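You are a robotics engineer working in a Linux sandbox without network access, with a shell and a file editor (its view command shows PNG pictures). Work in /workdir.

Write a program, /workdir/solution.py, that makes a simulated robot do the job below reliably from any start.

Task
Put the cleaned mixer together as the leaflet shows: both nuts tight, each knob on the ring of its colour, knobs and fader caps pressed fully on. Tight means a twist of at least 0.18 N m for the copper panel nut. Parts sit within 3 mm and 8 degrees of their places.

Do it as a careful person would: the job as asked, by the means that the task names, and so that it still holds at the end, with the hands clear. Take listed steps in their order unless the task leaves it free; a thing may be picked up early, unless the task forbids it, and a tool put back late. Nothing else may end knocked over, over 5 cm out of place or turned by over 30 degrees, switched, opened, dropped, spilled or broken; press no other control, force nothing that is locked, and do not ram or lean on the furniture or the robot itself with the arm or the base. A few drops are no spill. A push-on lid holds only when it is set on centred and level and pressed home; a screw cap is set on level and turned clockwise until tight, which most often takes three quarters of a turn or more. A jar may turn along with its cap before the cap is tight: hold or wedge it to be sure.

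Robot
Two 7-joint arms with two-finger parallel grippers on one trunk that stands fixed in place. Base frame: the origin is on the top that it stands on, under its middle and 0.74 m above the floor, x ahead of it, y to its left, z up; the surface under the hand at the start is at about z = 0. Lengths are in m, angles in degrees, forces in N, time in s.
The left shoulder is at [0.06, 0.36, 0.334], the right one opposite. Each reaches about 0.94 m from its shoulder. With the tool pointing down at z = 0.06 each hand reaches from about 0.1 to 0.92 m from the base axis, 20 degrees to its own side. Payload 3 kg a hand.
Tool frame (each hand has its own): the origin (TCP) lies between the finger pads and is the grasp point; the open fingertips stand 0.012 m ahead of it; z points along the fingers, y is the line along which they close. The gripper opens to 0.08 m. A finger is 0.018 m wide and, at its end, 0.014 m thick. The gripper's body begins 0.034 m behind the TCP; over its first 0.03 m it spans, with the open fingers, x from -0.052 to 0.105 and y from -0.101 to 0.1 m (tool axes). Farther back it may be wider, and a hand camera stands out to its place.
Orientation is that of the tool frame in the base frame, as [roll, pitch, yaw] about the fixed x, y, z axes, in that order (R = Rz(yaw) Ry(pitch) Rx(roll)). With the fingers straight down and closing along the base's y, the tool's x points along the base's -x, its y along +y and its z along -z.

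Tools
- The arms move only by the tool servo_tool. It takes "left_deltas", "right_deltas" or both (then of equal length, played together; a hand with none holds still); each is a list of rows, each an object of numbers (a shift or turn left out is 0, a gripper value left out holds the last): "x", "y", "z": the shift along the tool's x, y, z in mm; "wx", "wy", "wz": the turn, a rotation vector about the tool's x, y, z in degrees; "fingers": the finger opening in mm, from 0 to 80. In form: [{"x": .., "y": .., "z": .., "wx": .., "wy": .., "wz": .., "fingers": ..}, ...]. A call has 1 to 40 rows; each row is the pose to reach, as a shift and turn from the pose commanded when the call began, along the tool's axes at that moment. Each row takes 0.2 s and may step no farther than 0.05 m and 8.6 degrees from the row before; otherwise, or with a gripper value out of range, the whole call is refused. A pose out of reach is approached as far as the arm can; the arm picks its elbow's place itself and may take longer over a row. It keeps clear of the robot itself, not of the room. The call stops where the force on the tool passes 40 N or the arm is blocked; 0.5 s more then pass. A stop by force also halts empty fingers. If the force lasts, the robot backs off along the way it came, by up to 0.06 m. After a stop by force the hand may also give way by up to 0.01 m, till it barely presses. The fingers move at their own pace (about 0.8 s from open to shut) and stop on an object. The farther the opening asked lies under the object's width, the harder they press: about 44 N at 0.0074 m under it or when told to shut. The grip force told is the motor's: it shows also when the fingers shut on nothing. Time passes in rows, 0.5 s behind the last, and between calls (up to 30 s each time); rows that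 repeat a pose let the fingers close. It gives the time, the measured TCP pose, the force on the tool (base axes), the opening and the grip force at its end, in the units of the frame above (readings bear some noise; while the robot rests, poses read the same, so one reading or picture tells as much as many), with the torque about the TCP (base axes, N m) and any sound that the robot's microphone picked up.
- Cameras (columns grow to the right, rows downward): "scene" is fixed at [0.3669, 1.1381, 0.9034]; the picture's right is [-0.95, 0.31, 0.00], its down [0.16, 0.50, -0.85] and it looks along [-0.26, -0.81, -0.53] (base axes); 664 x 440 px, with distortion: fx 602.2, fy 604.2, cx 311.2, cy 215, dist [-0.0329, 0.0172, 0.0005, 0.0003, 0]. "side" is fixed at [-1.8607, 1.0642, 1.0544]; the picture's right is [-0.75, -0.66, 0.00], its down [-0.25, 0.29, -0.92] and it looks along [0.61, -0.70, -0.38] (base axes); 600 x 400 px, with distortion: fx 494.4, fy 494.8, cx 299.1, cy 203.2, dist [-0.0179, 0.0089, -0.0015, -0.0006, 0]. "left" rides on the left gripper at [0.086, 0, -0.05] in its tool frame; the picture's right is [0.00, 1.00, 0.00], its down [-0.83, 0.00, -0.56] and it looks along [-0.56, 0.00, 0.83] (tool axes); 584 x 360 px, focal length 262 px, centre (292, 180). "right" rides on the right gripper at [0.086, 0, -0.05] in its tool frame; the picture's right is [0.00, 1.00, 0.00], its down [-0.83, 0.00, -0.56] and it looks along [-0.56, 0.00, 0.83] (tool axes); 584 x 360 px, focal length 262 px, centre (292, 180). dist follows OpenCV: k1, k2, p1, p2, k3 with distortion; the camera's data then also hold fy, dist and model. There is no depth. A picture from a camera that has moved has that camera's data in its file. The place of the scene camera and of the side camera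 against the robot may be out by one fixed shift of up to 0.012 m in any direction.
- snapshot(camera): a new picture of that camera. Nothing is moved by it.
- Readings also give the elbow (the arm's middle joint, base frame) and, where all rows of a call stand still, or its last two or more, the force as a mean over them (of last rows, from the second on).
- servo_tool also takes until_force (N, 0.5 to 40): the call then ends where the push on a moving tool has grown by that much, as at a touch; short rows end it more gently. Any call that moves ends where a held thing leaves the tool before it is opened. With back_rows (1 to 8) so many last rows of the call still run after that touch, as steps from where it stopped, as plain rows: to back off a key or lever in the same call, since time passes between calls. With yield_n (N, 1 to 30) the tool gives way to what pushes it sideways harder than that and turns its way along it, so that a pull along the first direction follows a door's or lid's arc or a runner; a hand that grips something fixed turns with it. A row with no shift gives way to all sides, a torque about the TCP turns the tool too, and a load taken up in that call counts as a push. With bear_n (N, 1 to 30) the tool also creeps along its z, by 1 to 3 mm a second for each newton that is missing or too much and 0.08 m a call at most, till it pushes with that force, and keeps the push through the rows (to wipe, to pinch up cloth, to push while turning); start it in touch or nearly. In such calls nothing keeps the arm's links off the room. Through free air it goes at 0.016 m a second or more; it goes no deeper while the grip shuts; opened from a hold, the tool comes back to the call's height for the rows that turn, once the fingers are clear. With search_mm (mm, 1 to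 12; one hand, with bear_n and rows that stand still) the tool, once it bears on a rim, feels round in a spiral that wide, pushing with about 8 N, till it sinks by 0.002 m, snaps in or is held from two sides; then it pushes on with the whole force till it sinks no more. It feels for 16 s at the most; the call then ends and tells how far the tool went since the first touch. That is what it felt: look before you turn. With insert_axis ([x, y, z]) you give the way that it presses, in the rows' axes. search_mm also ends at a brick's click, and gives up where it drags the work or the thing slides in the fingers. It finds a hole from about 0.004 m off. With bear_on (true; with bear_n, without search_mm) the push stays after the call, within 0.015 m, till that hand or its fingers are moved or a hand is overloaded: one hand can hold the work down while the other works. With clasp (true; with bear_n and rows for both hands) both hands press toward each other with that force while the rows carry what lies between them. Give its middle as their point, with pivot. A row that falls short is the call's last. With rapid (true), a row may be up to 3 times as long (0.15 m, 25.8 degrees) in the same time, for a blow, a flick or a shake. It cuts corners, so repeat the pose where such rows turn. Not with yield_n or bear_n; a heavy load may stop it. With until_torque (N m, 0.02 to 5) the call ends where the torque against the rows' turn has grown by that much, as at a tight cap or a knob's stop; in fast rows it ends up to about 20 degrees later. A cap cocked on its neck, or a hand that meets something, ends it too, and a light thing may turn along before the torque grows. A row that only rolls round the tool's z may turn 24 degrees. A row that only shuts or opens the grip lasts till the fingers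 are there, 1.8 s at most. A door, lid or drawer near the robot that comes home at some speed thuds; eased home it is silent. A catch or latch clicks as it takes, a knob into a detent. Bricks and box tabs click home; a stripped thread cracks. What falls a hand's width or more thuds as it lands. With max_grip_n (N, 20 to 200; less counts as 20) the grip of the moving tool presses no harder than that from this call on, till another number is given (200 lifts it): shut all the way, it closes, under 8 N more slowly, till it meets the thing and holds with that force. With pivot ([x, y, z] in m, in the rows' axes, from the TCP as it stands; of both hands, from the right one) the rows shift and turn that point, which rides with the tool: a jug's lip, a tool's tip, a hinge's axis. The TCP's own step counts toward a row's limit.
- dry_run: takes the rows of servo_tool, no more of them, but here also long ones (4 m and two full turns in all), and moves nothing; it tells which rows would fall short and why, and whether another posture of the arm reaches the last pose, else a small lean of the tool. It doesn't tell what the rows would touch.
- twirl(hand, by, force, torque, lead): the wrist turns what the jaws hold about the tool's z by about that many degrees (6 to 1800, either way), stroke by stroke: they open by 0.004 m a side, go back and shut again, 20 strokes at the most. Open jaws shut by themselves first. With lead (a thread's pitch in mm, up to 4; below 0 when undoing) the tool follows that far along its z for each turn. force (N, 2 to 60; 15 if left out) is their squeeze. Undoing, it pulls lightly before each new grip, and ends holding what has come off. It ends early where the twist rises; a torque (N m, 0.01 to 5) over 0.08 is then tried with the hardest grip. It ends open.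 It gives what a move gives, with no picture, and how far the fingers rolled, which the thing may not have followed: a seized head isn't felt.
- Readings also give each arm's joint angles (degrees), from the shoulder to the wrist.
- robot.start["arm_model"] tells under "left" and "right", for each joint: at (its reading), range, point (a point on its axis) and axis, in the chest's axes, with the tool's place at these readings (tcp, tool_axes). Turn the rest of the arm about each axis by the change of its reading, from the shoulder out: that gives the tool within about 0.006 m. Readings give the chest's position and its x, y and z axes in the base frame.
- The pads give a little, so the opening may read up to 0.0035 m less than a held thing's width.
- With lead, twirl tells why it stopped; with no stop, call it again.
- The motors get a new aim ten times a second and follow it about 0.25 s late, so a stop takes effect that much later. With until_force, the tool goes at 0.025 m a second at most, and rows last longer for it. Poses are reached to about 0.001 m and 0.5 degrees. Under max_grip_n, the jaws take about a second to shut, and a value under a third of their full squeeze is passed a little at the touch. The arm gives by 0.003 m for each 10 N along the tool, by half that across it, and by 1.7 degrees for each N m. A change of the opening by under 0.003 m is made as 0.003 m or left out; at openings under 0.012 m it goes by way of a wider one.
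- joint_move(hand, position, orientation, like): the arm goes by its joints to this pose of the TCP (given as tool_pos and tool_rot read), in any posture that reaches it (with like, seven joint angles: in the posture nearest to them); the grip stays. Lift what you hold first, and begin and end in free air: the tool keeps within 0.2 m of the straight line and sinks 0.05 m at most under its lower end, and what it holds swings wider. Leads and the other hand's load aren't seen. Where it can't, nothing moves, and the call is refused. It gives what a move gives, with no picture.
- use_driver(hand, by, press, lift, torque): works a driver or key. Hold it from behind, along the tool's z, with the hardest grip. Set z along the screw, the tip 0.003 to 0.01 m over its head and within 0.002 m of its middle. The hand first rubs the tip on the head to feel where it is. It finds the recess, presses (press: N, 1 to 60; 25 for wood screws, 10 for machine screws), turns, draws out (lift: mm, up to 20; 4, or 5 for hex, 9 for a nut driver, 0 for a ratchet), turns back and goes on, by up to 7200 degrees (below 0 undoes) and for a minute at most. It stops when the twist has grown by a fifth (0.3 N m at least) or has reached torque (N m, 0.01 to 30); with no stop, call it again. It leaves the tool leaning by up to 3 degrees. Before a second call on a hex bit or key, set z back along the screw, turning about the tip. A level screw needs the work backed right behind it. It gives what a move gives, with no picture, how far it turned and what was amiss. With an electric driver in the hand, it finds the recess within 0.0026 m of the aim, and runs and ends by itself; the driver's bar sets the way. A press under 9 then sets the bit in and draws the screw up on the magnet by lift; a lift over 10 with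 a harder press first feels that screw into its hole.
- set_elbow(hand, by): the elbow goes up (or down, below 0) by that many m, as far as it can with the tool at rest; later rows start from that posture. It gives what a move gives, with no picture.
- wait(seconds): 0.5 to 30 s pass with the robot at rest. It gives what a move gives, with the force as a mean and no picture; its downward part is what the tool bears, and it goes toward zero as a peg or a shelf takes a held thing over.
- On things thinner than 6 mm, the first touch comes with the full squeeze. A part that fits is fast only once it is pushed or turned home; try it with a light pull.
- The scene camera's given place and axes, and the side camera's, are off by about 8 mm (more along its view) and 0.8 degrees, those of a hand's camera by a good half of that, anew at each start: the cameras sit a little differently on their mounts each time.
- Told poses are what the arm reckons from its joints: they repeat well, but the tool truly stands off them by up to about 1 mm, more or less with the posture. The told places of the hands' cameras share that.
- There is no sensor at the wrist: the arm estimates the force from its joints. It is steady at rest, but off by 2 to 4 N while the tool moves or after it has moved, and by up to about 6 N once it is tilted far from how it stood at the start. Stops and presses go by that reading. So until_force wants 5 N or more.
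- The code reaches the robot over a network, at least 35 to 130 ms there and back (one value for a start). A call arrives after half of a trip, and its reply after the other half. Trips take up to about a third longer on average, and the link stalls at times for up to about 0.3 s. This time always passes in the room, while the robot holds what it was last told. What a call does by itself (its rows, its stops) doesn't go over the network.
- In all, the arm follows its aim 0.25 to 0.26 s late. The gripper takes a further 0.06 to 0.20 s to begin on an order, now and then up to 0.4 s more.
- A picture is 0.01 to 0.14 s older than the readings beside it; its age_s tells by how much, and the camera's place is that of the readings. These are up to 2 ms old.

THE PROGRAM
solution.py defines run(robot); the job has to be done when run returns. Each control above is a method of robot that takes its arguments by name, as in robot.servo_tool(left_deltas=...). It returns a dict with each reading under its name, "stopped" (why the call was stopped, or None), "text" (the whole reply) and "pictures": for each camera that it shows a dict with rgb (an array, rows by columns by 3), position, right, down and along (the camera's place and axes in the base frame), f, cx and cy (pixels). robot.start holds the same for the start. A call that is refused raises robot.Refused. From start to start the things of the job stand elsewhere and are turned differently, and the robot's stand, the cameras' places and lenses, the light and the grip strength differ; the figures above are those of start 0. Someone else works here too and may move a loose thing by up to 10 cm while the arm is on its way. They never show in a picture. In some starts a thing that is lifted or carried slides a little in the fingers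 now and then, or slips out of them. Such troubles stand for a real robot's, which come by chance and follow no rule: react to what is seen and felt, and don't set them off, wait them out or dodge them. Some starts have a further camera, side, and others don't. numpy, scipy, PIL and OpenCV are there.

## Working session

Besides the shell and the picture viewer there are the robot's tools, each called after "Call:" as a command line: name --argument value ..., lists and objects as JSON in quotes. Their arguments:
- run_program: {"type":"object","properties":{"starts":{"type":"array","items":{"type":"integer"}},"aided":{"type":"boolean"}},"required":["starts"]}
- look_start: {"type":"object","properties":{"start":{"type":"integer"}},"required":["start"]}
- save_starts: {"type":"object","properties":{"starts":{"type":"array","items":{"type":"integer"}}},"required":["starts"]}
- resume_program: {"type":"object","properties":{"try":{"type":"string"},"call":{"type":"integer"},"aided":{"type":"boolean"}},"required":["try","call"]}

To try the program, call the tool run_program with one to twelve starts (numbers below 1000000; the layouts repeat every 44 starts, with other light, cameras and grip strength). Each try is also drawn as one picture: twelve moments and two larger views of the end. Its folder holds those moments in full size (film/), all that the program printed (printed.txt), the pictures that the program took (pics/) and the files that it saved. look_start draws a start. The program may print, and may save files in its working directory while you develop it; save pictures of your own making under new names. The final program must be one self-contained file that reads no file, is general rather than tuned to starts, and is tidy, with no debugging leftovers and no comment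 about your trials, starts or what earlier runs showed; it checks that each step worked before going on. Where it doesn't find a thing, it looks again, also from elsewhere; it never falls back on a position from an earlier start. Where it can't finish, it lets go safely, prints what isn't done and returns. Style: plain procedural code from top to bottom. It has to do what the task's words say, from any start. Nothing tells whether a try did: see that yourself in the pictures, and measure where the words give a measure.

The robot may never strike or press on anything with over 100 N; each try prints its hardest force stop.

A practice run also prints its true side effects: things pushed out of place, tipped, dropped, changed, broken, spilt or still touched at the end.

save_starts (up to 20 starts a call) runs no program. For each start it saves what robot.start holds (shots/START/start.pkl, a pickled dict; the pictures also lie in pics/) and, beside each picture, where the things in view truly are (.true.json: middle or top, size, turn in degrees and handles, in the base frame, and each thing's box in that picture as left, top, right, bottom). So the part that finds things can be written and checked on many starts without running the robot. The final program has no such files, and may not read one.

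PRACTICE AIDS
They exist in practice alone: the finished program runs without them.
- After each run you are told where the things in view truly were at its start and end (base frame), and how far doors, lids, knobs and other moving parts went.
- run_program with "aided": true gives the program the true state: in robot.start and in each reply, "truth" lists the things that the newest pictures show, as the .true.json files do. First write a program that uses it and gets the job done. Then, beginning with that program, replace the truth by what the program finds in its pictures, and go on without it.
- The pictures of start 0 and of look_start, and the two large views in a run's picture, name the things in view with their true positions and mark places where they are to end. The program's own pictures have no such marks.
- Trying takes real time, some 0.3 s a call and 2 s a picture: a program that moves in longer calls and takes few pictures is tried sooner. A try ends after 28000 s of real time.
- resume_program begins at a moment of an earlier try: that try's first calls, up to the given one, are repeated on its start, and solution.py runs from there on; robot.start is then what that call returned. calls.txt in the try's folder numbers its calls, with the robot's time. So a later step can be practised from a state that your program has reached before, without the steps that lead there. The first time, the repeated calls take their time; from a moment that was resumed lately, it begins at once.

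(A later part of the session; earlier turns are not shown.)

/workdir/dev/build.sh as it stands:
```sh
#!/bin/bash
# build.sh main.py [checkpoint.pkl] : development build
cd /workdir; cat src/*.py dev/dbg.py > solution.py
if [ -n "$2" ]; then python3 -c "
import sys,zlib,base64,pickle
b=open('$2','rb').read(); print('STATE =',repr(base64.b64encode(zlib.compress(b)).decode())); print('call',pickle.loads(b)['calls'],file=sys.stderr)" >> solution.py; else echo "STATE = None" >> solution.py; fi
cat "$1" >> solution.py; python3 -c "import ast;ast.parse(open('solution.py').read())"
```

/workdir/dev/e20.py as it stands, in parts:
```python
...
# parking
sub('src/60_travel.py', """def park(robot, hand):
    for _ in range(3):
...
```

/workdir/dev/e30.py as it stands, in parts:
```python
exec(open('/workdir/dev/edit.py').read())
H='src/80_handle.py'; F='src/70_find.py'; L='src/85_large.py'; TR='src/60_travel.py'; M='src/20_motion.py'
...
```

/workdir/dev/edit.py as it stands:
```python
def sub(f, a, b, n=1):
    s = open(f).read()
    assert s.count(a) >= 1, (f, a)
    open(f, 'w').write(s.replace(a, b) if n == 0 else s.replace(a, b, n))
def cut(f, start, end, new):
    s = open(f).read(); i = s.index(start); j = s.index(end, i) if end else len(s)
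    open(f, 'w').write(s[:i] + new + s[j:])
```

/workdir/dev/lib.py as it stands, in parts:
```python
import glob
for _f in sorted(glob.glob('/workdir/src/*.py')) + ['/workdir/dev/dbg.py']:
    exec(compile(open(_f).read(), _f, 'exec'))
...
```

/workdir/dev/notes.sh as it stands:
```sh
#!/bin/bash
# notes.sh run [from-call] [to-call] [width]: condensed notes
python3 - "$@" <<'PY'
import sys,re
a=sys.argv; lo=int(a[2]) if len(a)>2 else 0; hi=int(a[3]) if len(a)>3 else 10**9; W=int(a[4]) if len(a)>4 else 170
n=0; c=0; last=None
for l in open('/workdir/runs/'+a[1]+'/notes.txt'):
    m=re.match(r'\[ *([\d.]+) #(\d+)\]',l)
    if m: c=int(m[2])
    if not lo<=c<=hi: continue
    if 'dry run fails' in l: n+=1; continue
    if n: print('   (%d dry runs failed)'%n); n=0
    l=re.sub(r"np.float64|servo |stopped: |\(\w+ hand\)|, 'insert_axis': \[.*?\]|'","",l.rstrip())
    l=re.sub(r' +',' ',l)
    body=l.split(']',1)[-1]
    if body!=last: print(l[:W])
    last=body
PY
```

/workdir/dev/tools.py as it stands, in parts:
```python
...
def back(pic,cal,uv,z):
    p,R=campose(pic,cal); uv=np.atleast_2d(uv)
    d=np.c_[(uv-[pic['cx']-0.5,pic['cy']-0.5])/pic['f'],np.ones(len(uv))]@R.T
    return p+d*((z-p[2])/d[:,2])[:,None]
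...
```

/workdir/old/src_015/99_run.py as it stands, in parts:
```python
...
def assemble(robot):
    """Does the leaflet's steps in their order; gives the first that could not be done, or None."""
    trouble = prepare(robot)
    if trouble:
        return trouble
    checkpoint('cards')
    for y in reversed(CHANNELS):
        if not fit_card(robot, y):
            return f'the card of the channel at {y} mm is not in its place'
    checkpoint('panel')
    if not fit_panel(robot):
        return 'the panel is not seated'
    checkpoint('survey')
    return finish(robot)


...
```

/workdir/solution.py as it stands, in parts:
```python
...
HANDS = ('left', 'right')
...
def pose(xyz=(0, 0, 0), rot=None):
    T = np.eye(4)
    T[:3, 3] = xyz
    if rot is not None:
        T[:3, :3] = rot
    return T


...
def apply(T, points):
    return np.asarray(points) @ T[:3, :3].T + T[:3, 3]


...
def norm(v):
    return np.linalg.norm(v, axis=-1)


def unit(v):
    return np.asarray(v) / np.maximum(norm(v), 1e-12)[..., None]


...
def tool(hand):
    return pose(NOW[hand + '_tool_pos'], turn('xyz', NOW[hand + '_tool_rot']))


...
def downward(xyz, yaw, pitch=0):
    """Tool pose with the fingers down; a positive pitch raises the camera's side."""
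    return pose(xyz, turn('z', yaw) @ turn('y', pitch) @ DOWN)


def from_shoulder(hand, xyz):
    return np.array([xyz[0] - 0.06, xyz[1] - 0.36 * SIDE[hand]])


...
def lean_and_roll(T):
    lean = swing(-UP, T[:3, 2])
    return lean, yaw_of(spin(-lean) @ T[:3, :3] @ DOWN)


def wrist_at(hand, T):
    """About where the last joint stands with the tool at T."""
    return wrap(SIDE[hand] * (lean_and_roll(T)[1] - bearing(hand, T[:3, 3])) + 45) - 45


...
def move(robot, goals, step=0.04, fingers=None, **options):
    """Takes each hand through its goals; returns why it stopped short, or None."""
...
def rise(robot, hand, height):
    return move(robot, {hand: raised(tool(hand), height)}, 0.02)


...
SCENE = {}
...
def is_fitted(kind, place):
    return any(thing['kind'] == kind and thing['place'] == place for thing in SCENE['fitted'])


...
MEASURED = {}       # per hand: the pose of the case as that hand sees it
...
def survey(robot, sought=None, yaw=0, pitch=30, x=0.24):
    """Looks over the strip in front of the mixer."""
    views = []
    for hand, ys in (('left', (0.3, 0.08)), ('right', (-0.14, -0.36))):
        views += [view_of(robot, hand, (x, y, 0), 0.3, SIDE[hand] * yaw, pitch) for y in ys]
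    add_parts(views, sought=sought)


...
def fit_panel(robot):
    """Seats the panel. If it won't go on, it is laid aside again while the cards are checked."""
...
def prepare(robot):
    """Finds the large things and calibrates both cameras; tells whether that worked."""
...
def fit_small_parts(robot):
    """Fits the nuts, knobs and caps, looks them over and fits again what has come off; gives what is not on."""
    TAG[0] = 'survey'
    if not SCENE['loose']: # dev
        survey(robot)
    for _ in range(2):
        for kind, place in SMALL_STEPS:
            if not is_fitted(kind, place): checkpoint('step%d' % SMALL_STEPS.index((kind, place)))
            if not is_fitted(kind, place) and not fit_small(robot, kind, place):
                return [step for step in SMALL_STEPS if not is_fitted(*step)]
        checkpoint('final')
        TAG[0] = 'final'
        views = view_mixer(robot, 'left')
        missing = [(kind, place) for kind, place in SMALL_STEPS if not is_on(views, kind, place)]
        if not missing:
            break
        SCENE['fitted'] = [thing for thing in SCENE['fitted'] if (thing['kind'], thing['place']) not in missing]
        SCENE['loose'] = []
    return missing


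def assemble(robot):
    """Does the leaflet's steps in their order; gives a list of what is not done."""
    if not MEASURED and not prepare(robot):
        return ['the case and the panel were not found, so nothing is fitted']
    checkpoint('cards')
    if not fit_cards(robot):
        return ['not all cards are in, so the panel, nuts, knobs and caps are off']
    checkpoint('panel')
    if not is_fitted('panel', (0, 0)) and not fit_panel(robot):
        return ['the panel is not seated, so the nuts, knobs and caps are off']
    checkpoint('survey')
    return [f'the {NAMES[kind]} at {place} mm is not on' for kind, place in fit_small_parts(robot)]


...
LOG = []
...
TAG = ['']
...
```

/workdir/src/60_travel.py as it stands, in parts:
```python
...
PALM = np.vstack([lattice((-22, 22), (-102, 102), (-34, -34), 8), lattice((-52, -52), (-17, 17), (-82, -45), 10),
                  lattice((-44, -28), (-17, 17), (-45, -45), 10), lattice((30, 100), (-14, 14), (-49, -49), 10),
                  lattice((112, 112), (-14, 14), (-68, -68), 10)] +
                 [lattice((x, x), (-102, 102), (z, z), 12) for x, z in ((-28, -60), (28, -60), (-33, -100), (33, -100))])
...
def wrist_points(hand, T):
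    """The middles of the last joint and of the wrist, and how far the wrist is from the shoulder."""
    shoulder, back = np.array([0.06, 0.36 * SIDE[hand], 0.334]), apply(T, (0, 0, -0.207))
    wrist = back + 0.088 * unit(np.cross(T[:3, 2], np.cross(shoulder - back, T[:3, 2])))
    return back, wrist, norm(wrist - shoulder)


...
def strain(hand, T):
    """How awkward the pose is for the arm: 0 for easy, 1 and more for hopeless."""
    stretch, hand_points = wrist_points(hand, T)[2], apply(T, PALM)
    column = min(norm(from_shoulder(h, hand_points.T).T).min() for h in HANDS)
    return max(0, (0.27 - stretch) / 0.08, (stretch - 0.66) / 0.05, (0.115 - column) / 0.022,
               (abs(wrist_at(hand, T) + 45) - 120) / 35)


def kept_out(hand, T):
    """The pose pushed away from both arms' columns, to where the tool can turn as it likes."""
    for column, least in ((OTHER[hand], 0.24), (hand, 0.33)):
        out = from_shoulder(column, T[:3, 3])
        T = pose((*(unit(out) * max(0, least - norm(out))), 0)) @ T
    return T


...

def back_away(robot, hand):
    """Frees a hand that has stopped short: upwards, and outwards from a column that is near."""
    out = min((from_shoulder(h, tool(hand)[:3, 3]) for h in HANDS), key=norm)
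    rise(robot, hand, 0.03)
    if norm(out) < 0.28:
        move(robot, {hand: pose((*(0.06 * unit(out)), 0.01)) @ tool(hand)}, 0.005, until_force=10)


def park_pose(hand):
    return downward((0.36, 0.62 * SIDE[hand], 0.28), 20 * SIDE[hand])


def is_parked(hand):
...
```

```bash
cd /workdir && n=$(grep -m1 "blocked" runs/032_start8/notes.txt | sed 's/.*#\([0-9]*\)\].*/\1/'); dev/notes.sh 032_start8 $((n-12)) $((n+45)) 210 | head -60
```

```text
[ 642.7 #277] CHECKPOINT step4
[ 642.7 #278] grasp blue left (167 -24 16.8 yaw -30 pitch -28) move cost 246 open 28
[ 649.7 #280] agreement 0.75
[ 649.7 #280] inspect blue (170.2 -25.7 9.0 | yaw -44.4 tilt 180.0) TRUE-est [-0.2 -0.3 0. ] tilt 180/179
[ 649.7 #281] grasp blue left (167 -24 16.8 yaw -30 pitch -28) move cost 246 open 28
[ 659.5 #284] gripped 15.5 for 15.8 28.2 off [-0.37 0.3 -0.42]
[ 660.7 #286] set down blue (423 -243 28.5 yaw -150 pitch 52) cost 141
[ 663.6 #288] [left] 20 {} row 1 : the arm was blocked (arm near the robots body) pos [166.8 -23.6 72.5] F [0.1, 0.8, -1.0] M [-0.09, 0.01, -0.09] w 0.0155 27.8
[ 663.6 #288] travel stopped left row 1 : the arm was blocked (arm near the robots body) (166.8 -23.6 72.5 | yaw 150.1 tilt 152.1) goal (422.7 -243.3 58.5 | yaw 30.0 tilt 128.0)
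[ 664.4 #289] [left] 3 {} row 1 : the arm was blocked (arm near the robots body) pos [166.8 -23.6 72.4] F [-0.4, -0.1, 0.6] M [0.08, -0.22, 0.09] w 0.0155 28.0
[ 665.6 #290] [left] 20 {} row 1 : the arm was blocked (arm near the robots body) pos [166.7 -23.6 72.5] F [0.1, 2.0, -0.1] M [0.0, 0.14, -0.06] w 0.0155 27.9
[ 665.6 #290] travel stopped left row 1 : the arm was blocked (arm near the robots body) (166.7 -23.6 72.5 | yaw 150.1 tilt 152.1) goal (422.7 -243.3 58.5 | yaw 30.0 tilt 128.0)
[ 666.4 #291] [left] 3 {} row 1 : the arm was blocked (arm near the robots body) pos [166.7 -23.6 72.3] F [0.3, 1.8, -0.2] M [0.02, 0.21, -0.05] w 0.0155 28.2
[ 666.4 #292] set down blue (392 -299 28.5 yaw -180 pitch 52) cost 141
[ 668.1 #293] [left] 12 {} row 1 : the arm was blocked (arm near the robots body) pos [166.8 -23.6 72.4] F [0.3, 1.6, -0.1] M [0.03, 0.2, -0.04] w 0.0155 28.0
[ 668.1 #293] travel stopped left row 1 : the arm was blocked (arm near the robots body) (166.8 -23.6 72.4 | yaw 150.1 tilt 152.1) goal (391.5 -299.4 58.5 | yaw 0.0 tilt 128.0)
[ 668.9 #294] [left] 3 {} row 1 : the arm was blocked (arm near the robots body) pos [166.7 -23.6 72.3] F [1.0, 1.7, 0.4] M [0.01, 0.17, -0.07] w 0.0155 27.8
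[ 670.0 #295] [left] 12 {} row 1 : the arm was blocked (arm near the robots body) pos [166.7 -23.6 72.3] F [1.0, 1.7, 0.4] M [0.02, 0.18, -0.09] w 0.0155 27.6
[ 670.0 #295] travel stopped left row 1 : the arm was blocked (arm near the robots body) (166.7 -23.6 72.3 | yaw 150.1 tilt 152.1) goal (391.5 -299.4 58.5 | yaw 0.0 tilt 128.0)
[ 670.9 #296] [left] 3 {} row 1 : the arm was blocked (arm near the robots body) pos [166.7 -23.6 72.2] F [0.4, 0.9, 0.3] M [-0.01, -0.1, -0.02] w 0.0155 28.3
[ 670.9 #297] set down blue (392 -269 28.5 yaw -180 pitch 52) cost 141
[ 672.6 #298] [left] 12 {} row 1 : the arm was blocked (arm near the robots body) pos [166.7 -23.6 72.2] F [0.4, 0.9, 0.3] M [-0.01, -0.11, -0.01] w 0.0155 28.1
[ 672.6 #298] travel stopped left row 1 : the arm was blocked (arm near the robots body) (166.7 -23.6 72.2 | yaw 150.1 tilt 152.1) goal (391.6 -269.4 58.5 | yaw 0.0 tilt 128.0)
[ 673.4 #299] [left] 3 {} row 1 : the arm was blocked (arm near the robots body) pos [166.7 -23.6 72.2] F [0.1, 1.4, -0.4] M [-0.1, -0.02, 0.08] w 0.0155 27.6
[ 674.6 #300] [left] 12 {} row 1 : the arm was blocked (arm near the robots body) pos [166.7 -23.6 72.2] F [1.0, 1.3, 1.3] M [0.12, 0.11, 0.07] w 0.0155 27.6
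[ 674.6 #300] travel stopped left row 1 : the arm was blocked (arm near the robots body) (166.7 -23.6 72.2 | yaw 150.1 tilt 152.1) goal (391.6 -269.4 58.5 | yaw 0.0 tilt 128.0)
[ 675.4 #301] [left] 3 {} row 1 : the arm was blocked (arm near the robots body) pos [166.7 -23.6 72.1] F [-0.7, 0.3, -0.2] M [0.08, -0.04, -0.03] w 0.0155 28.0
[ 683.0 #305] grasp blue left (167 -24 16.8 yaw -30 pitch -28) move cost 245 open 28
[ 686.6 #306] [left] 2 {} row 1 : the arm was blocked (arm near the robots body) pos [166.7 -23.3 62.7] F [1.6, 1.0, 0.5] M [0.12, 0.08, -0.04] w 0.0594 0.0
[ 686.6 #306] travel stopped left row 1 : the arm was blocked (arm near the robots body) (166.7 -23.3 62.7 | yaw 150.1 tilt 152.1) goal (166.9 -24.1 76.8 | yaw 150.0 tilt 152.0)
[ 687.5 #307] [left] 3 {} row 2 : the arm was blocked (arm near the robots body) pos [166.8 -23.4 62.7] F [0.8, 1.7, 0.6] M [0.06, 0.06, -0.15] w 0.0594 0.1
[ 687.5 #308] grasp blue left (167 -23 16.8 yaw -45 pitch -28) move cost 245 open 28
[ 691.9 #310] agreement 0.79
[ 691.9 #310] inspect blue (170.9 -26.3 9.0 | yaw 3.8 tilt 180.0) TRUE-est [-0.9 0.3 -0. ] tilt 180/180
[ 691.9 #311] grasp blue left (168 -24 16.8 yaw -45 pitch -28) move cost 245 open 28
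[ 701.3 #314] gripped 15.1 for 15.7 27.9 off [ 0.19 -0.1 0.08]
[ 702.6 #316] set down blue (423 -243 28.5 yaw -150 pitch 52) cost 141
[ 715.4 #322] grasp blue left (433 -238 29.7 yaw -150 pitch -28) move cost 145 open 28
[ 721.3 #324] agreement 0.51
[ 721.3 #324] inspect blue (428.7 -240.5 20.3 | yaw 119.2 tilt 90.0) TRUE-est [-0.7 -0.5 -0.3] tilt 88/90
[ 721.3 #325] grasp blue left (432 -239 28.8 yaw -151 pitch -28) move cost 146 open 28
[ 730.4 #328] gripped 15.1 for 15.7 27.9 off [-0.91 -0.19 -0.12]
[ 731.6 #330] set down blue (421 -299 28.5 yaw -180 pitch 52) cost 31
```

```bash
cd /workdir && cat > dev/e32.py <<'EOF'
exec(open('/workdir/dev/edit.py').read())
TR='src/60_travel.py'
cut(TR, "    stretch, hand_points = wrist_points", "def kept_out", '''    (back, _, stretch), hand_points = wrist_points(hand, T), apply(T, PALM)
    column = min(norm(from_shoulder(h, hand_points.T).T).min() for h in HANDS)
    return max(0, (0.27 - stretch) / 0.08, (stretch - 0.66) / 0.05, (0.115 - column) / 0.022, (0.16 - back[0]) / 0.055,
               (abs(wrist_at(hand, T) + 45) - 120) / 35)


''')
cut(TR, "def back_away", "def park_pose", '''def back_away(robot, hand):
    """Frees a hand that has stopped short: upwards, outwards from a column that is near, or else upright and forwards."""
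    out = min((from_shoulder(h, tool(hand)[:3, 3]) for h in HANDS), key=norm)
    stuck = rise(robot, hand, 0.03)
    if norm(out) < 0.28:
        stuck = move(robot, {hand: pose((*(0.06 * unit(out)), 0.01)) @ tool(hand)}, 0.005, until_force=10)
    if stuck:
        upright = downward(tool(hand)[:3, 3] + (0.03, 0, 0.02), lean_and_roll(tool(hand))[1])
        move(robot, {hand: upright}, 0.005, until_force=10)


''')
EOF
python3 dev/e32.py
cat > dev/strip.py <<'EOF'
"""Builds the final program from src/ without the development hooks."""
import glob, re, ast, sys
text = ''.join(open(f).read().strip('\n') + '\n\n\n' for f in sorted(glob.glob('/workdir/src/*.py')))
for a, b in (("    if not SCENE['loose']: # dev\n        survey(robot)\n", "    survey(robot)\n"),
             ("if not MEASURED and not prepare(robot)", "if not prepare(robot)"),
             ("if not is_fitted('panel', (0, 0)) and not fit_panel(robot)", "if not fit_panel(robot)")):
    assert a in text, a
    text = text.replace(a, b)
hook = re.compile(r'(?<![\w_])(note|trace|record|checkpoint|dump|begin)\(|TAG\[0\]|LOG\[-1\]|# dev')
lines = [l for l in text.split('\n') if not hook.search(l)]
text = re.sub(r'\n{4,}', '\n\n\n', '\n'.join(lines)).rstrip('\n') + '\n'
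text = open('/workdir/dev/header.txt').read() + text
ast.parse(text)
open(sys.argv[1] if len(sys.argv) > 1 else '/workdir/solution.py', 'w').write(text)
print(len(text.split('\n')), 'lines; longest', max(map(len, text.split('\n'))))
EOF
cat > dev/header.txt <<'EOF'
"""Puts the mixer together: three cards, the panel, two nuts, six knobs and three fader caps, in that order.

All things are found with the hand cameras, by fitting their known shapes to the pictures. Each part is looked at
again before it is gripped and once more in the fingers, and each step is checked by sight, touch or sound.
"""
EOF
python3 dev/strip.py /tmp/final.py; python3 -m pyflakes /tmp/final.py 2>&1 | head; awk 'length>130' /tmp/final.py | wc -l; awk 'length>120' /tmp/final.py | wc -l; grep -n "show(\|check(\|describe(\|short(\|extra_text\|DBG\|truth" /tmp/final.py
```

```text
1880 lines; longest 162
python3.13: No module named pyflakes
20
55
```

```bash
cd /workdir && dev/build.sh dev/empty.py
```

```text
(no output)
```

Call:
run_program --starts '[67,69,52,62,44,46,63,58,57,61,49,50]' --aided false

```text
start 67: the program ran to its end; ended at 1153 s after 515 calls; force stops 0; side effects: none; picture: runs/033_start67/film.png
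truly, at the start (base frame, m): channel card middle [0.37, -0.17, 0.031], turned -90.0 degrees; channel card middle [0.257, -0.249, 0.031], turned 80.0 degrees; channel card middle [0.444, -0.27, 0.031], turned -55.0 degrees; mixer panel middle [0.36, 0.26, 0.04], turned -90.0 degrees; copper panel nut middle [0.193, 0.127, 0.019], turned 96.0 degrees; copper panel nut middle [0.145, 0.28, 0.012], turned 89.0 degrees; blue knob middle [0.14, 0.1, 0.008], turned 102.0 degrees; white knob middle [0.172, 0.027, 0.021], turned 30.0 degrees; fader cap middle [0.123, -0.178, 0.008], turned 25.0 degrees; blue knob middle [0.238, 0.111, 0.021], turned -46.0 degrees; white knob middle [0.149, -0.236, 0.009], turned -25.0 degrees; fader cap middle [0.166, -0.184, 0.02], turned -154.0 degrees; blue knob middle [0.141, 0.14, 0.009], turned 63.0 degrees; white knob middle [0.217, -0.083, 0.021], turned 6.0 degrees; fader cap middle [0.128, -0.096, 0.008], turned -149.0 degrees; mixer leaflet middle [0.593, 0.097, 0.133], turned -88.0 degrees
truly, at the end (base frame, m): channel card middle [0.364, 0.056, 0.049], turned -90.0 degrees; channel card middle [0.364, -0.054, 0.049], turned -90.0 degrees; channel card middle [0.364, 0.001, 0.049], turned -90.0 degrees; mixer panel middle [0.364, 0.001, 0.068], turned -90.0 degrees; copper panel nut middle [0.43, -0.09, 0.062], turned 38.0 degrees; copper panel nut middle [0.43, 0.092, 0.062], turned 16.0 degrees; blue knob middle [0.402, 0.056, 0.065], turned 67.0 degrees; white knob middle [0.367, -0.054, 0.065], turned 61.0 degrees; fader cap middle [0.324, 0.057, 0.064], turned 90.0 degrees; blue knob middle [0.402, -0.055, 0.065], turned -151.0 degrees; white knob middle [0.367, 0.056, 0.065], turned -25.0 degrees; fader cap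 middle [0.324, 0.001, 0.064], turned -90.0 degrees; blue knob middle [0.402, 0.001, 0.065], turned 48.0 degrees; white knob middle [0.367, 0.001, 0.065], turned 21.0 degrees; fader cap middle [0.324, -0.054, 0.064], turned -90.0 degrees; work shorts middle [0.178, -0.82, 0.003], its own corners (two of the hem, then the upper outer ends) [[-0.06, -0.503, 0.006], [-0.06, -1.137, 0.006], [0.42, -1.018, 0.007], [0.419, -0.625, 0.011]], the middle of its top edge [0.42, -0.82, 0.002], 100% lying open
The mixer is put together.

start 69: the program ran to its end; ended at 1176 s after 496 calls; force stops 0; side effects: none; picture: runs/033_start69/film.png
truly, at the start (base frame, m): channel card middle [0.42, -0.17, 0.031], turned -90.0 degrees; channel card middle [0.42, -0.245, 0.031], turned 90.0 degrees; channel card middle [0.425, -0.393, 0.031], turned 155.0 degrees; mixer panel middle [0.41, 0.26, 0.04], turned -90.0 degrees; copper panel nut middle [0.198, 0.205, 0.01], turned 167.0 degrees; copper panel nut middle [0.177, 0.132, 0.007], turned -90.0 degrees; blue knob middle [0.177, 0.046, 0.009], turned 45.0 degrees; white knob middle [0.214, -0.035, 0.021], turned 142.0 degrees; fader cap middle [0.186, 0.091, 0.011], turned 89.0 degrees; blue knob middle [0.258, 0.279, 0.021], turned -168.0 degrees; white knob middle [0.252, 0.352, 0.021], turned -77.0 degrees; fader cap middle [0.283, -0.368, 0.02], turned 110.0 degrees; blue knob middle [0.247, -0.254, 0.021], turned 173.0 degrees; white knob middle [0.189, -0.167, 0.009], turned -35.0 degrees; fader cap middle [0.198, -0.303, 0.008], turned 149.0 degrees; mixer leaflet middle [0.645, 0.014, 0.133], turned -90.0 degrees
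truly, at the end (base frame, m): channel card middle [0.416, 0.054, 0.049], turned -90.0 degrees; channel card middle [0.416, -0.002, 0.049], turned -90.0 degrees; channel card middle [0.416, -0.056, 0.049], turned -90.0 degrees; mixer panel middle [0.416, -0.002, 0.068], turned -90.0 degrees; copper panel nut middle [0.482, 0.09, 0.062], turned -166.0 degrees; copper panel nut middle [0.482, -0.092, 0.062], turned -105.0 degrees; blue knob middle [0.454, -0.057, 0.065], turned 16.0 degrees; white knob middle [0.419, -0.056, 0.065], turned 123.0 degrees; fader cap middle [0.376, 0.054, 0.064], turned -90.0 degrees; blue knob middle [0.454, 0.054, 0.065], turned 88.0 degrees; white knob middle [0.419, 0.054, 0.065], turned 133.0 degrees; fader cap middle [0.376, -0.056, 0.064], turned -91.0 degrees; blue knob middle [0.454, -0.002, 0.065], turned -81.0 degrees; white knob middle [0.419, -0.002, 0.065], turned 130.0 degrees; fader cap middle [0.376, -0.002, 0.064], turned -90.0 degrees; work shorts middle [0.228, -0.82, 0.003], its own corners (two of the hem, then the upper outer ends) [[-0.01, -0.503, 0.006], [-0.01, -1.137, 0.006], [0.47, -1.018, 0.007], [0.469, -0.625, 0.011]], the middle of its top edge [0.47, -0.82, 0.002], 100% lying open
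The mixer is put together.

start 52: the program ran to its end; ended at 1110 s after 483 calls; force stops 0; side effects: none; picture: runs/033_start52/film.png
truly, at the start (base frame, m): channel card middle [0.458, -0.155, 0.031], turned 97.0 degrees; channel card middle [0.426, -0.234, 0.031], turned 76.0 degrees; channel card middle [0.423, -0.392, 0.031], turned -83.0 degrees; mixer panel middle [0.41, 0.26, 0.04], turned -90.0 degrees; copper panel nut middle [0.167, 0.245, 0.007], turned 63.0 degrees; copper panel nut middle [0.234, 0.071, 0.019], turned -24.0 degrees; blue knob middle [0.17, -0.026, 0.009], turned -19.0 degrees; white knob middle [0.303, 0.347, 0.021], turned -107.0 degrees; fader cap middle [0.193, -0.261, 0.008], turned 27.0 degrees; blue knob middle [0.261, -0.231, 0.021], turned -104.0 degrees; white knob middle [0.187, 0.031, 0.009], turned -107.0 degrees; fader cap middle [0.246, -0.154, 0.02], turned 165.0 degrees; blue knob middle [0.288, 0.253, 0.021], turned 27.0 degrees; white knob middle [0.24, -0.339, 0.021], turned 142.0 degrees; fader cap middle [0.293, -0.174, 0.02], turned -61.0 degrees; mixer leaflet middle [0.647, 0.03, 0.133], turned -89.0 degrees
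truly, at the end (base frame, m): channel card middle [0.417, 0.055, 0.049], turned -90.0 degrees; channel card middle [0.417, 0.001, 0.049], turned -90.0 degrees; channel card middle [0.415, -0.055, 0.049], turned -90.0 degrees; mixer panel middle [0.417, 0.001, 0.068], turned -90.0 degrees; copper panel nut middle [0.482, 0.091, 0.062], turned -48.0 degrees; copper panel nut middle [0.482, -0.091, 0.062], turned -76.0 degrees; blue knob middle [0.455, 0.055, 0.065], turned -70.0 degrees; white knob middle [0.42, 0.001, 0.065], turned -137.0 degrees; fader cap middle [0.377, 0.055, 0.064], turned 90.0 degrees; blue knob middle [0.455, 0.0, 0.065], turned -14.0 degrees; white knob middle [0.418, -0.055, 0.065], turned -122.0 degrees; fader cap middle [0.377, 0.001, 0.064], turned -90.0 degrees; blue knob middle [0.453, -0.055, 0.065], turned 18.0 degrees; white knob middle [0.42, 0.055, 0.065], turned -69.0 degrees; fader cap middle [0.375, -0.055, 0.064], turned -90.0 degrees; work shorts middle [0.228, -0.82, 0.003], its own corners (two of the hem, then the upper outer ends) [[-0.01, -0.503, 0.006], [-0.01, -1.137, 0.006], [0.47, -1.018, 0.007], [0.469, -0.625, 0.011]], the middle of its top edge [0.47, -0.82, 0.002], 100% lying open
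The mixer is put together.

start 62: the program ran to its end; ended at 1062 s after 464 calls; force stops 0; side effects: none; picture: runs/033_start62/film.png
truly, at the start (base frame, m): channel card middle [0.37, -0.22, 0.031], turned -90.0 degrees; channel card middle [0.303, -0.341, 0.031], turned 94.0 degrees; channel card middle [0.34, -0.421, 0.031], turned 79.0 degrees; mixer panel middle [0.36, 0.21, 0.04], turned -90.0 degrees; copper panel nut middle [0.194, 0.012, 0.019], turned -112.0 degrees; copper panel nut middle [0.162, 0.064, 0.019], turned -144.0 degrees; blue knob middle [0.234, -0.214, 0.021], turned -88.0 degrees; white knob middle [0.131, -0.017, 0.009], turned -180.0 degrees; fader cap middle [0.192, -0.339, 0.02], turned 69.0 degrees; blue knob middle [0.169, -0.167, 0.021], turned 128.0 degrees; white knob middle [0.212, 0.098, 0.021], turned -162.0 degrees; fader cap middle [0.195, -0.281, 0.02], turned 79.0 degrees; blue knob middle [0.137, 0.154, 0.009], turned -153.0 degrees; white knob middle [0.163, -0.085, 0.021], turned 54.0 degrees; fader cap middle [0.211, -0.054, 0.02], turned -40.0 degrees; mixer leaflet middle [0.588, -0.07, 0.133], turned -91.0 degrees
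truly, at the end (base frame, m): channel card middle [0.368, 0.005, 0.049], turned -91.0 degrees; channel card middle [0.367, -0.05, 0.049], turned -90.0 degrees; channel card middle [0.365, -0.105, 0.049], turned -91.0 degrees; mixer panel middle [0.367, -0.049, 0.068], turned -91.0 degrees; copper panel nut middle [0.431, -0.141, 0.062], turned 155.0 degrees; copper panel nut middle [0.433, 0.041, 0.062], turned -131.0 degrees; blue knob middle [0.403, -0.105, 0.065], turned 3.0 degrees; white knob middle [0.368, -0.105, 0.065], turned 156.0 degrees; fader cap middle [0.328, 0.006, 0.064], turned 89.0 degrees; blue knob middle [0.405, -0.05, 0.065], turned 158.0 degrees; white knob middle [0.37, -0.05, 0.065], turned 163.0 degrees; fader cap middle [0.327, -0.049, 0.064], turned -90.0 degrees; blue knob middle [0.406, 0.005, 0.065], turned 38.0 degrees; white knob middle [0.371, 0.005, 0.065], turned 159.0 degrees; fader cap middle [0.325, -0.104, 0.064], turned -91.0 degrees; work shorts middle [0.178, -0.87, 0.003], its own corners (two of the hem, then the upper outer ends) [[-0.06, -0.553, 0.006], [-0.06, -1.187, 0.006], [0.42, -1.068, 0.007], [0.419, -0.675, 0.011]], the middle of its top edge [0.42, -0.87, 0.002], 100% lying open
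The mixer is put together.

start 44: the program ran to its end; ended at 1053 s after 469 calls; force stops 0; side effects: none; picture: runs/033_start44/film.png
truly, at the start (base frame, m): channel card middle [0.371, -0.255, 0.031], turned 10.0 degrees; channel card middle [0.478, -0.341, 0.031], turned -8.0 degrees; channel card middle [0.316, -0.436, 0.031], turned -68.0 degrees; mixer panel middle [0.41, 0.21, 0.04], turned -90.0 degrees; copper panel nut middle [0.247, 0.242, 0.019], turned 68.0 degrees; copper panel nut middle [0.25, -0.089, 0.019], turned 50.0 degrees; blue knob middle [0.171, -0.195, 0.009], turned -130.0 degrees; white knob middle [0.199, -0.088, 0.009], turned 128.0 degrees; fader cap middle [0.292, -0.28, 0.02], turned 32.0 degrees; blue knob middle [0.236, -0.219, 0.021], turned 121.0 degrees; white knob middle [0.183, -0.265, 0.009], turned -79.0 degrees; fader cap middle [0.239, -0.321, 0.02], turned 111.0 degrees; blue knob middle [0.173, 0.114, 0.009], turned 98.0 degrees; white knob middle [0.182, -0.309, 0.009], turned -127.0 degrees; fader cap middle [0.231, 0.0, 0.02], turned 61.0 degrees; mixer leaflet middle [0.636, -0.026, 0.133], turned -90.0 degrees
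truly, at the end (base frame, m): channel card middle [0.416, 0.003, 0.049], turned -90.0 degrees; channel card middle [0.416, -0.052, 0.049], turned -90.0 degrees; channel card middle [0.416, -0.105, 0.049], turned -90.0 degrees; mixer panel middle [0.416, -0.052, 0.068], turned -91.0 degrees; copper panel nut middle [0.483, 0.039, 0.062], turned 66.0 degrees; copper panel nut middle [0.481, -0.143, 0.062], turned 15.0 degrees; blue knob middle [0.454, 0.003, 0.065], turned -40.0 degrees; white knob middle [0.419, -0.105, 0.065], turned 127.0 degrees; fader cap middle [0.376, -0.052, 0.064], turned 89.0 degrees; blue knob middle [0.454, -0.052, 0.065], turned -155.0 degrees; white knob middle [0.419, -0.052, 0.065], turned 70.0 degrees; fader cap middle [0.376, 0.003, 0.064], turned -90.0 degrees; blue knob middle [0.454, -0.106, 0.065], turned 82.0 degrees; white knob middle [0.419, 0.003, 0.065], turned 23.0 degrees; fader cap middle [0.376, -0.105, 0.064], turned 89.0 degrees; door lever middle [0.664, 0.712, 0.281], turned to -0.0 degrees (shut 0.0, open 40.0)
truly, parts that move: door lever turns from 0 (shut) to 40 (open) degrees: -0 at the start, -0 to -0 on the way, -0 at the end
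The mixer is put together.

start 46: the program ran to its end; ended at 1155 s after 507 calls; force stops 0; side effects: none; picture: runs/033_start46/film.png
truly, at the start (base frame, m): channel card middle [0.42, -0.17, 0.031], turned -90.0 degrees; channel card middle [0.352, -0.249, 0.031], turned 89.0 degrees; channel card middle [0.402, -0.408, 0.03], turned -175.0 degrees; mixer panel middle [0.41, 0.26, 0.04], turned -90.0 degrees; copper panel nut middle [0.289, 0.346, 0.019], turned -126.0 degrees; copper panel nut middle [0.168, 0.165, 0.007], turned -6.0 degrees; blue knob middle [0.293, -0.391, 0.021], turned 22.0 degrees; white knob middle [0.298, 0.178, 0.021], turned -14.0 degrees; fader cap middle [0.252, -0.341, 0.02], turned -111.0 degrees; blue knob middle [0.219, 0.231, 0.021], turned -47.0 degrees; white knob middle [0.244, -0.206, 0.021], turned -147.0 degrees; fader cap middle [0.182, -0.33, 0.007], turned 103.0 degrees; blue knob middle [0.176, 0.075, 0.009], turned -163.0 degrees; white knob middle [0.197, 0.019, 0.009], turned -85.0 degrees; fader cap middle [0.193, -0.116, 0.011], turned 82.0 degrees; mixer leaflet middle [0.642, -0.051, 0.133], turned -88.0 degrees
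truly, at the end (base frame, m): channel card middle [0.417, 0.053, 0.049], turned -91.0 degrees; channel card middle [0.416, -0.002, 0.049], turned -91.0 degrees; channel card middle [0.415, -0.057, 0.049], turned -91.0 degrees; mixer panel middle [0.416, -0.002, 0.068], turned -91.0 degrees; copper panel nut middle [0.481, -0.093, 0.062], turned -173.0 degrees; copper panel nut middle [0.483, 0.089, 0.062], turned -6.0 degrees; blue knob middle [0.454, -0.003, 0.065], turned 111.0 degrees; white knob middle [0.418, -0.057, 0.065], turned -24.0 degrees; fader cap middle [0.375, -0.057, 0.064], turned 89.0 degrees; blue knob middle [0.455, 0.052, 0.065], turned -122.0 degrees; white knob middle [0.419, -0.002, 0.065], turned -67.0 degrees; fader cap middle [0.378, 0.054, 0.064], turned 89.0 degrees; blue knob middle [0.453, -0.058, 0.065], turned 164.0 degrees; white knob middle [0.42, 0.053, 0.065], turned -74.0 degrees; fader cap middle [0.376, -0.001, 0.064], turned 89.0 degrees; door lever middle [0.664, 0.761, 0.281], turned to -0.0 degrees (shut 0.0, open 40.0)
truly, parts that move: door lever turns from 0 (shut) to 40 (open) degrees: -0 at the start, -0 to -0 on the way, -0 at the end
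The mixer is put together.

start 63: the program ran to its end; ended at 1195 s after 535 calls; force stops 0; side effects: none; picture: runs/033_start63/film.png
truly, at the start (base frame, m): channel card middle [0.42, -0.17, 0.031], turned -90.0 degrees; channel card middle [0.413, -0.258, 0.031], turned 100.0 degrees; channel card middle [0.494, -0.338, 0.031], turned 84.0 degrees; mixer panel middle [0.41, 0.26, 0.04], turned -90.0 degrees; copper panel nut middle [0.185, 0.075, 0.007], turned 3.0 degrees; copper panel nut middle [0.213, 0.299, 0.019], turned 30.0 degrees; blue knob middle [0.184, 0.224, 0.009], turned -84.0 degrees; white knob middle [0.211, -0.094, 0.021], turned -59.0 degrees; fader cap middle [0.221, -0.138, 0.02], turned -101.0 degrees; blue knob middle [0.247, 0.133, 0.021], turned -142.0 degrees; white knob middle [0.301, 0.143, 0.021], turned -134.0 degrees; fader cap middle [0.187, -0.295, 0.011], turned 97.0 degrees; blue knob middle [0.255, -0.184, 0.021], turned -165.0 degrees; white knob middle [0.185, 0.132, 0.008], turned 88.0 degrees; fader cap middle [0.232, 0.032, 0.02], turned -11.0 degrees; mixer leaflet middle [0.642, 0.018, 0.133], turned -92.0 degrees
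truly, at the end (base frame, m): channel card middle [0.416, 0.055, 0.049], turned -90.0 degrees; channel card middle [0.416, 0.0, 0.049], turned -90.0 degrees; channel card middle [0.417, -0.055, 0.049], turned -89.0 degrees; mixer panel middle [0.416, 0.001, 0.068], turned -90.0 degrees; copper panel nut middle [0.483, -0.09, 0.062], turned 18.0 degrees; copper panel nut middle [0.482, 0.092, 0.062], turned -74.0 degrees; blue knob middle [0.454, 0.056, 0.065], turned 116.0 degrees; white knob middle [0.419, 0.0, 0.065], turned 30.0 degrees; fader cap middle [0.376, 0.0, 0.064], turned -89.0 degrees; blue knob middle [0.455, -0.054, 0.065], turned -156.0 degrees; white knob middle [0.42, -0.054, 0.065], turned -155.0 degrees; fader cap middle [0.376, 0.055, 0.064], turned -89.0 degrees; blue knob middle [0.454, 0.0, 0.065], turned -68.0 degrees; white knob middle [0.419, 0.055, 0.065], turned -21.0 degrees; fader cap middle [0.377, -0.055, 0.064], turned -89.0 degrees; door lever middle [0.664, 0.762, 0.281], turned to -0.0 degrees (shut 0.0, open 40.0)
truly, parts that move: door lever turns from 0 (shut) to 40 (open) degrees: -0 at the start, -0 to -0 on the way, -0 at the end
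The mixer is put together.

start 58: the program ran to its end; ended at 1094 s after 480 calls; force stops 2, the hardest at 154 N; side effects: none; picture: runs/033_start58/film.png
truly, at the start (base frame, m): channel card middle [0.42, -0.17, 0.031], turned -90.0 degrees; channel card middle [0.37, -0.236, 0.031], turned -88.0 degrees; channel card middle [0.394, -0.37, 0.031], turned 39.0 degrees; mixer panel middle [0.41, 0.26, 0.04], turned -90.0 degrees; copper panel nut middle [0.215, 0.281, 0.019], turned -55.0 degrees; copper panel nut middle [0.189, 0.141, 0.007], turned -166.0 degrees; blue knob middle [0.169, -0.265, 0.009], turned 37.0 degrees; white knob middle [0.298, 0.163, 0.021], turned -23.0 degrees; fader cap middle [0.253, -0.359, 0.02], turned 126.0 degrees; blue knob middle [0.239, 0.168, 0.021], turned 13.0 degrees; white knob middle [0.186, -0.01, 0.009], turned 26.0 degrees; fader cap middle [0.18, -0.208, 0.008], turned -42.0 degrees; blue knob middle [0.251, 0.115, 0.021], turned -19.0 degrees; white knob middle [0.185, -0.06, 0.009], turned -35.0 degrees; fader cap middle [0.249, -0.147, 0.02], turned 163.0 degrees; mixer leaflet middle [0.639, -0.028, 0.133], turned -91.0 degrees
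truly, at the end (base frame, m): channel card middle [0.416, 0.056, 0.049], turned -90.0 degrees; channel card middle [0.416, 0.0, 0.049], turned -90.0 degrees; channel card middle [0.414, -0.055, 0.049], turned -90.0 degrees; mixer panel middle [0.415, 0.001, 0.068], turned -91.0 degrees; copper panel nut middle [0.482, 0.091, 0.062], turned -165.0 degrees; copper panel nut middle [0.48, -0.091, 0.062], turned -156.0 degrees; blue knob middle [0.454, 0.056, 0.065], turned 22.0 degrees; white knob middle [0.419, 0.0, 0.065], turned -114.0 degrees; fader cap middle [0.376, 0.056, 0.064], turned -91.0 degrees; blue knob middle [0.454, 0.0, 0.065], turned -7.0 degrees; white knob middle [0.419, 0.056, 0.065], turned 11.0 degrees; fader cap middle [0.376, 0.001, 0.064], turned 89.0 degrees; blue knob middle [0.452, -0.055, 0.065], turned -27.0 degrees; white knob middle [0.417, -0.055, 0.065], turned -27.0 degrees; fader cap middle [0.374, -0.054, 0.064], turned -91.0 degrees; work shorts middle [0.228, -0.82, 0.003], its own corners (two of the hem, then the upper outer ends) [[-0.01, -0.503, 0.006], [-0.009, -1.137, 0.006], [0.47, -1.018, 0.007], [0.469, -0.625, 0.011]], the middle of its top edge [0.47, -0.82, 0.002], 100% lying open
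The mixer is put together.

start 57: the program ran to its end; ended at 1157 s after 552 calls; force stops 0; side effects: none; picture: runs/033_start57/film.png
truly, at the start (base frame, m): channel card middle [0.42, -0.17, 0.031], turned -90.0 degrees; channel card middle [0.514, -0.317, 0.031], turned -114.0 degrees; channel card middle [0.324, -0.401, 0.031], turned -168.0 degrees; mixer panel middle [0.41, 0.26, 0.04], turned -90.0 degrees; copper panel nut middle [0.273, 0.077, 0.019], turned -124.0 degrees; copper panel nut middle [0.165, 0.016, 0.007], turned -86.0 degrees; blue knob middle [0.244, -0.08, 0.021], turned 57.0 degrees; white knob middle [0.17, -0.11, 0.009], turned -118.0 degrees; fader cap middle [0.197, -0.196, 0.007], turned 86.0 degrees; blue knob middle [0.223, -0.234, 0.021], turned 118.0 degrees; white knob middle [0.177, 0.176, 0.009], turned -22.0 degrees; fader cap middle [0.221, -0.035, 0.02], turned 97.0 degrees; blue knob middle [0.24, 0.02, 0.021], turned -124.0 degrees; white knob middle [0.188, 0.125, 0.009], turned -110.0 degrees; fader cap middle [0.241, -0.131, 0.02], turned -15.0 degrees; mixer leaflet middle [0.65, -0.012, 0.133], turned -90.0 degrees
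truly, at the end (base frame, m): channel card middle [0.416, 0.054, 0.049], turned -91.0 degrees; channel card middle [0.416, -0.001, 0.049], turned -91.0 degrees; channel card middle [0.415, -0.055, 0.049], turned -91.0 degrees; mixer panel middle [0.415, 0.0, 0.068], turned -91.0 degrees; copper panel nut middle [0.483, 0.09, 0.062], turned -133.0 degrees; copper panel nut middle [0.481, -0.092, 0.062], turned -138.0 degrees; blue knob middle [0.454, -0.001, 0.065], turned 42.0 degrees; white knob middle [0.418, -0.055, 0.065], turned -74.0 degrees; fader cap middle [0.376, 0.055, 0.064], turned -90.0 degrees; blue knob middle [0.454, 0.054, 0.065], turned -139.0 degrees; white knob middle [0.419, 0.054, 0.065], turned -53.0 degrees; fader cap middle [0.375, -0.054, 0.064], turned 89.0 degrees; blue knob middle [0.453, -0.055, 0.065], turned -140.0 degrees; white knob middle [0.419, -0.001, 0.065], turned 76.0 degrees; fader cap middle [0.376, -0.001, 0.064], turned 90.0 degrees; work shorts middle [0.228, -0.82, 0.003], its own corners (two of the hem, then the upper outer ends) [[-0.01, -0.503, 0.006], [-0.01, -1.137, 0.006], [0.47, -1.018, 0.007], [0.469, -0.625, 0.011]], the middle of its top edge [0.47, -0.82, 0.002], 100% lying open
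The mixer is put together.

start 61: the program ran to its end; ended at 1172 s after 531 calls; force stops 0; side effects: none; picture: runs/033_start61/film.png
truly, at the start (base frame, m): channel card middle [0.42, -0.17, 0.031], turned -90.0 degrees; channel card middle [0.42, -0.245, 0.031], turned 90.0 degrees; channel card middle [0.37, -0.366, 0.031], turned -126.0 degrees; mixer panel middle [0.41, 0.26, 0.04], turned -90.0 degrees; copper panel nut middle [0.256, 0.32, 0.019], turned -33.0 degrees; copper panel nut middle [0.2, 0.111, 0.011], turned -56.0 degrees; blue knob middle [0.228, 0.068, 0.021], turned -9.0 degrees; white knob middle [0.237, -0.034, 0.021], turned 33.0 degrees; fader cap middle [0.261, -0.369, 0.02], turned -8.0 degrees; blue knob middle [0.196, -0.251, 0.008], turned 91.0 degrees; white knob middle [0.193, 0.225, 0.008], turned 95.0 degrees; fader cap middle [0.214, -0.169, 0.02], turned -130.0 degrees; blue knob middle [0.298, 0.323, 0.021], turned -14.0 degrees; white knob middle [0.173, -0.191, 0.009], turned -146.0 degrees; fader cap middle [0.174, -0.075, 0.008], turned -86.0 degrees; mixer leaflet middle [0.645, 0.014, 0.133], turned -90.0 degrees
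truly, at the end (base frame, m): channel card middle [0.416, 0.053, 0.049], turned -90.0 degrees; channel card middle [0.416, -0.001, 0.049], turned -91.0 degrees; channel card middle [0.415, -0.057, 0.049], turned -91.0 degrees; mixer panel middle [0.416, -0.001, 0.068], turned -91.0 degrees; copper panel nut middle [0.481, -0.092, 0.062], turned -36.0 degrees; copper panel nut middle [0.482, 0.09, 0.062], turned -21.0 degrees; blue knob middle [0.453, -0.057, 0.065], turned -24.0 degrees; white knob middle [0.418, -0.057, 0.065], turned 64.0 degrees; fader cap middle [0.376, 0.054, 0.064], turned 90.0 degrees; blue knob middle [0.454, 0.053, 0.065], turned -66.0 degrees; white knob middle [0.419, 0.053, 0.065], turned 66.0 degrees; fader cap middle [0.376, -0.001, 0.064], turned -90.0 degrees; blue knob middle [0.454, -0.002, 0.065], turned -135.0 degrees; white knob middle [0.419, -0.001, 0.065], turned -63.0 degrees; fader cap middle [0.375, -0.056, 0.064], turned -90.0 degrees; door lever middle [0.664, 0.762, 0.281], turned to -0.0 degrees (shut 0.0, open 40.0)
truly, parts that move: door lever turns from 0 (shut) to 40 (open) degrees: -0 at the start, -0 to -0 on the way, -0 at the end
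The mixer is put together.

start 49: the program ran to its end; ended at 1039 s after 451 calls; force stops 0; side effects: none; picture: runs/033_start49/film.png
truly, at the start (base frame, m): channel card middle [0.382, -0.165, 0.031], turned -83.0 degrees; channel card middle [0.381, -0.252, 0.031], turned 85.0 degrees; channel card middle [0.478, -0.39, 0.031], turned 157.0 degrees; mixer panel middle [0.41, 0.26, 0.04], turned -90.0 degrees; copper panel nut middle [0.168, 0.106, 0.007], turned 146.0 degrees; copper panel nut middle [0.293, 0.286, 0.019], turned -169.0 degrees; blue knob middle [0.221, 0.107, 0.021], turned -168.0 degrees; white knob middle [0.239, -0.073, 0.021], turned 111.0 degrees; fader cap middle [0.183, 0.014, 0.008], turned 1.0 degrees; blue knob middle [0.189, -0.267, 0.009], turned -22.0 degrees; white knob middle [0.212, 0.179, 0.021], turned 40.0 degrees; fader cap middle [0.255, -0.116, 0.02], turned 131.0 degrees; blue knob middle [0.244, -0.154, 0.021], turned 103.0 degrees; white knob middle [0.24, -0.269, 0.021], turned 130.0 degrees; fader cap middle [0.303, -0.112, 0.02], turned -62.0 degrees; mixer leaflet middle [0.644, 0.09, 0.133], turned -91.0 degrees
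truly, at the end (base frame, m): channel card middle [0.416, 0.056, 0.049], turned -91.0 degrees; channel card middle [0.415, 0.001, 0.049], turned -91.0 degrees; channel card middle [0.415, -0.056, 0.049], turned -91.0 degrees; mixer panel middle [0.415, 0.0, 0.068], turned -91.0 degrees; copper panel nut middle [0.48, -0.092, 0.062], turned 102.0 degrees; copper panel nut middle [0.482, 0.09, 0.062], turned -168.0 degrees; blue knob middle [0.453, -0.056, 0.065], turned 176.0 degrees; white knob middle [0.418, -0.056, 0.065], turned -66.0 degrees; fader cap middle [0.375, -0.055, 0.064], turned -90.0 degrees; blue knob middle [0.454, 0.055, 0.065], turned 147.0 degrees; white knob middle [0.418, 0.001, 0.065], turned 16.0 degrees; fader cap middle [0.376, 0.056, 0.064], turned -91.0 degrees; blue knob middle [0.453, 0.0, 0.065], turned -160.0 degrees; white knob middle [0.419, 0.056, 0.065], turned -111.0 degrees; fader cap middle [0.375, 0.001, 0.064], turned -91.0 degrees; door lever middle [0.664, 0.761, 0.281], turned to -0.0 degrees (shut 0.0, open 40.0)
truly, parts that move: door lever turns from 0 (shut) to 40 (open) degrees: -0 at the start, -0 to -0 on the way, -0 at the end
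The mixer is put together.

start 50: the program ran to its end; ended at 1006 s after 427 calls; force stops 1, the hardest at 43 N; side effects: none; picture: runs/033_start50/film.png
truly, at the start (base frame, m): channel card middle [0.415, -0.188, 0.031], turned -69.0 degrees; channel card middle [0.339, -0.386, 0.031], turned 81.0 degrees; channel card middle [0.509, -0.335, 0.031], turned -163.0 degrees; mixer panel middle [0.41, 0.26, 0.04], turned -90.0 degrees; copper panel nut middle [0.223, 0.085, 0.019], turned -72.0 degrees; copper panel nut middle [0.216, 0.343, 0.019], turned -168.0 degrees; blue knob middle [0.279, -0.222, 0.021], turned 132.0 degrees; white knob middle [0.236, 0.211, 0.021], turned 111.0 degrees; fader cap middle [0.305, -0.311, 0.02], turned 85.0 degrees; blue knob middle [0.186, 0.099, 0.009], turned 5.0 degrees; white knob middle [0.292, 0.183, 0.021], turned -172.0 degrees; fader cap middle [0.219, -0.177, 0.02], turned 150.0 degrees; blue knob middle [0.26, 0.111, 0.021], turned 92.0 degrees; white knob middle [0.172, -0.205, 0.009], turned 95.0 degrees; fader cap middle [0.233, -0.05, 0.02], turned -166.0 degrees; mixer leaflet middle [0.645, -0.002, 0.133], turned -88.0 degrees
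truly, at the end (base frame, m): channel card middle [0.416, 0.056, 0.049], turned -90.0 degrees; channel card middle [0.416, -0.054, 0.049], turned -90.0 degrees; channel card middle [0.416, -0.001, 0.049], turned -90.0 degrees; mixer panel middle [0.416, 0.0, 0.068], turned -90.0 degrees; copper panel nut middle [0.482, -0.091, 0.062], turned -138.0 degrees; copper panel nut middle [0.483, 0.091, 0.062], turned 44.0 degrees; blue knob middle [0.454, 0.056, 0.065], turned -137.0 degrees; white knob middle [0.419, 0.056, 0.065], turned 23.0 degrees; fader cap middle [0.376, 0.0, 0.064], turned 90.0 degrees; blue knob middle [0.454, -0.001, 0.065], turned -13.0 degrees; white knob middle [0.419, -0.054, 0.065], turned 111.0 degrees; fader cap middle [0.376, 0.056, 0.064], turned -90.0 degrees; blue knob middle [0.454, -0.054, 0.065], turned 75.0 degrees; white knob middle [0.419, -0.001, 0.065], turned -160.0 degrees; fader cap middle [0.376, -0.054, 0.064], turned -91.0 degrees; work shorts middle [0.228, -0.82, 0.003], its own corners (two of the hem, then the upper outer ends) [[-0.01, -0.503, 0.006], [-0.01, -1.137, 0.006], [0.47, -1.018, 0.007], [0.469, -0.625, 0.011]], the middle of its top edge [0.47, -0.82, 0.002], 100% lying open
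The mixer is put together.
```

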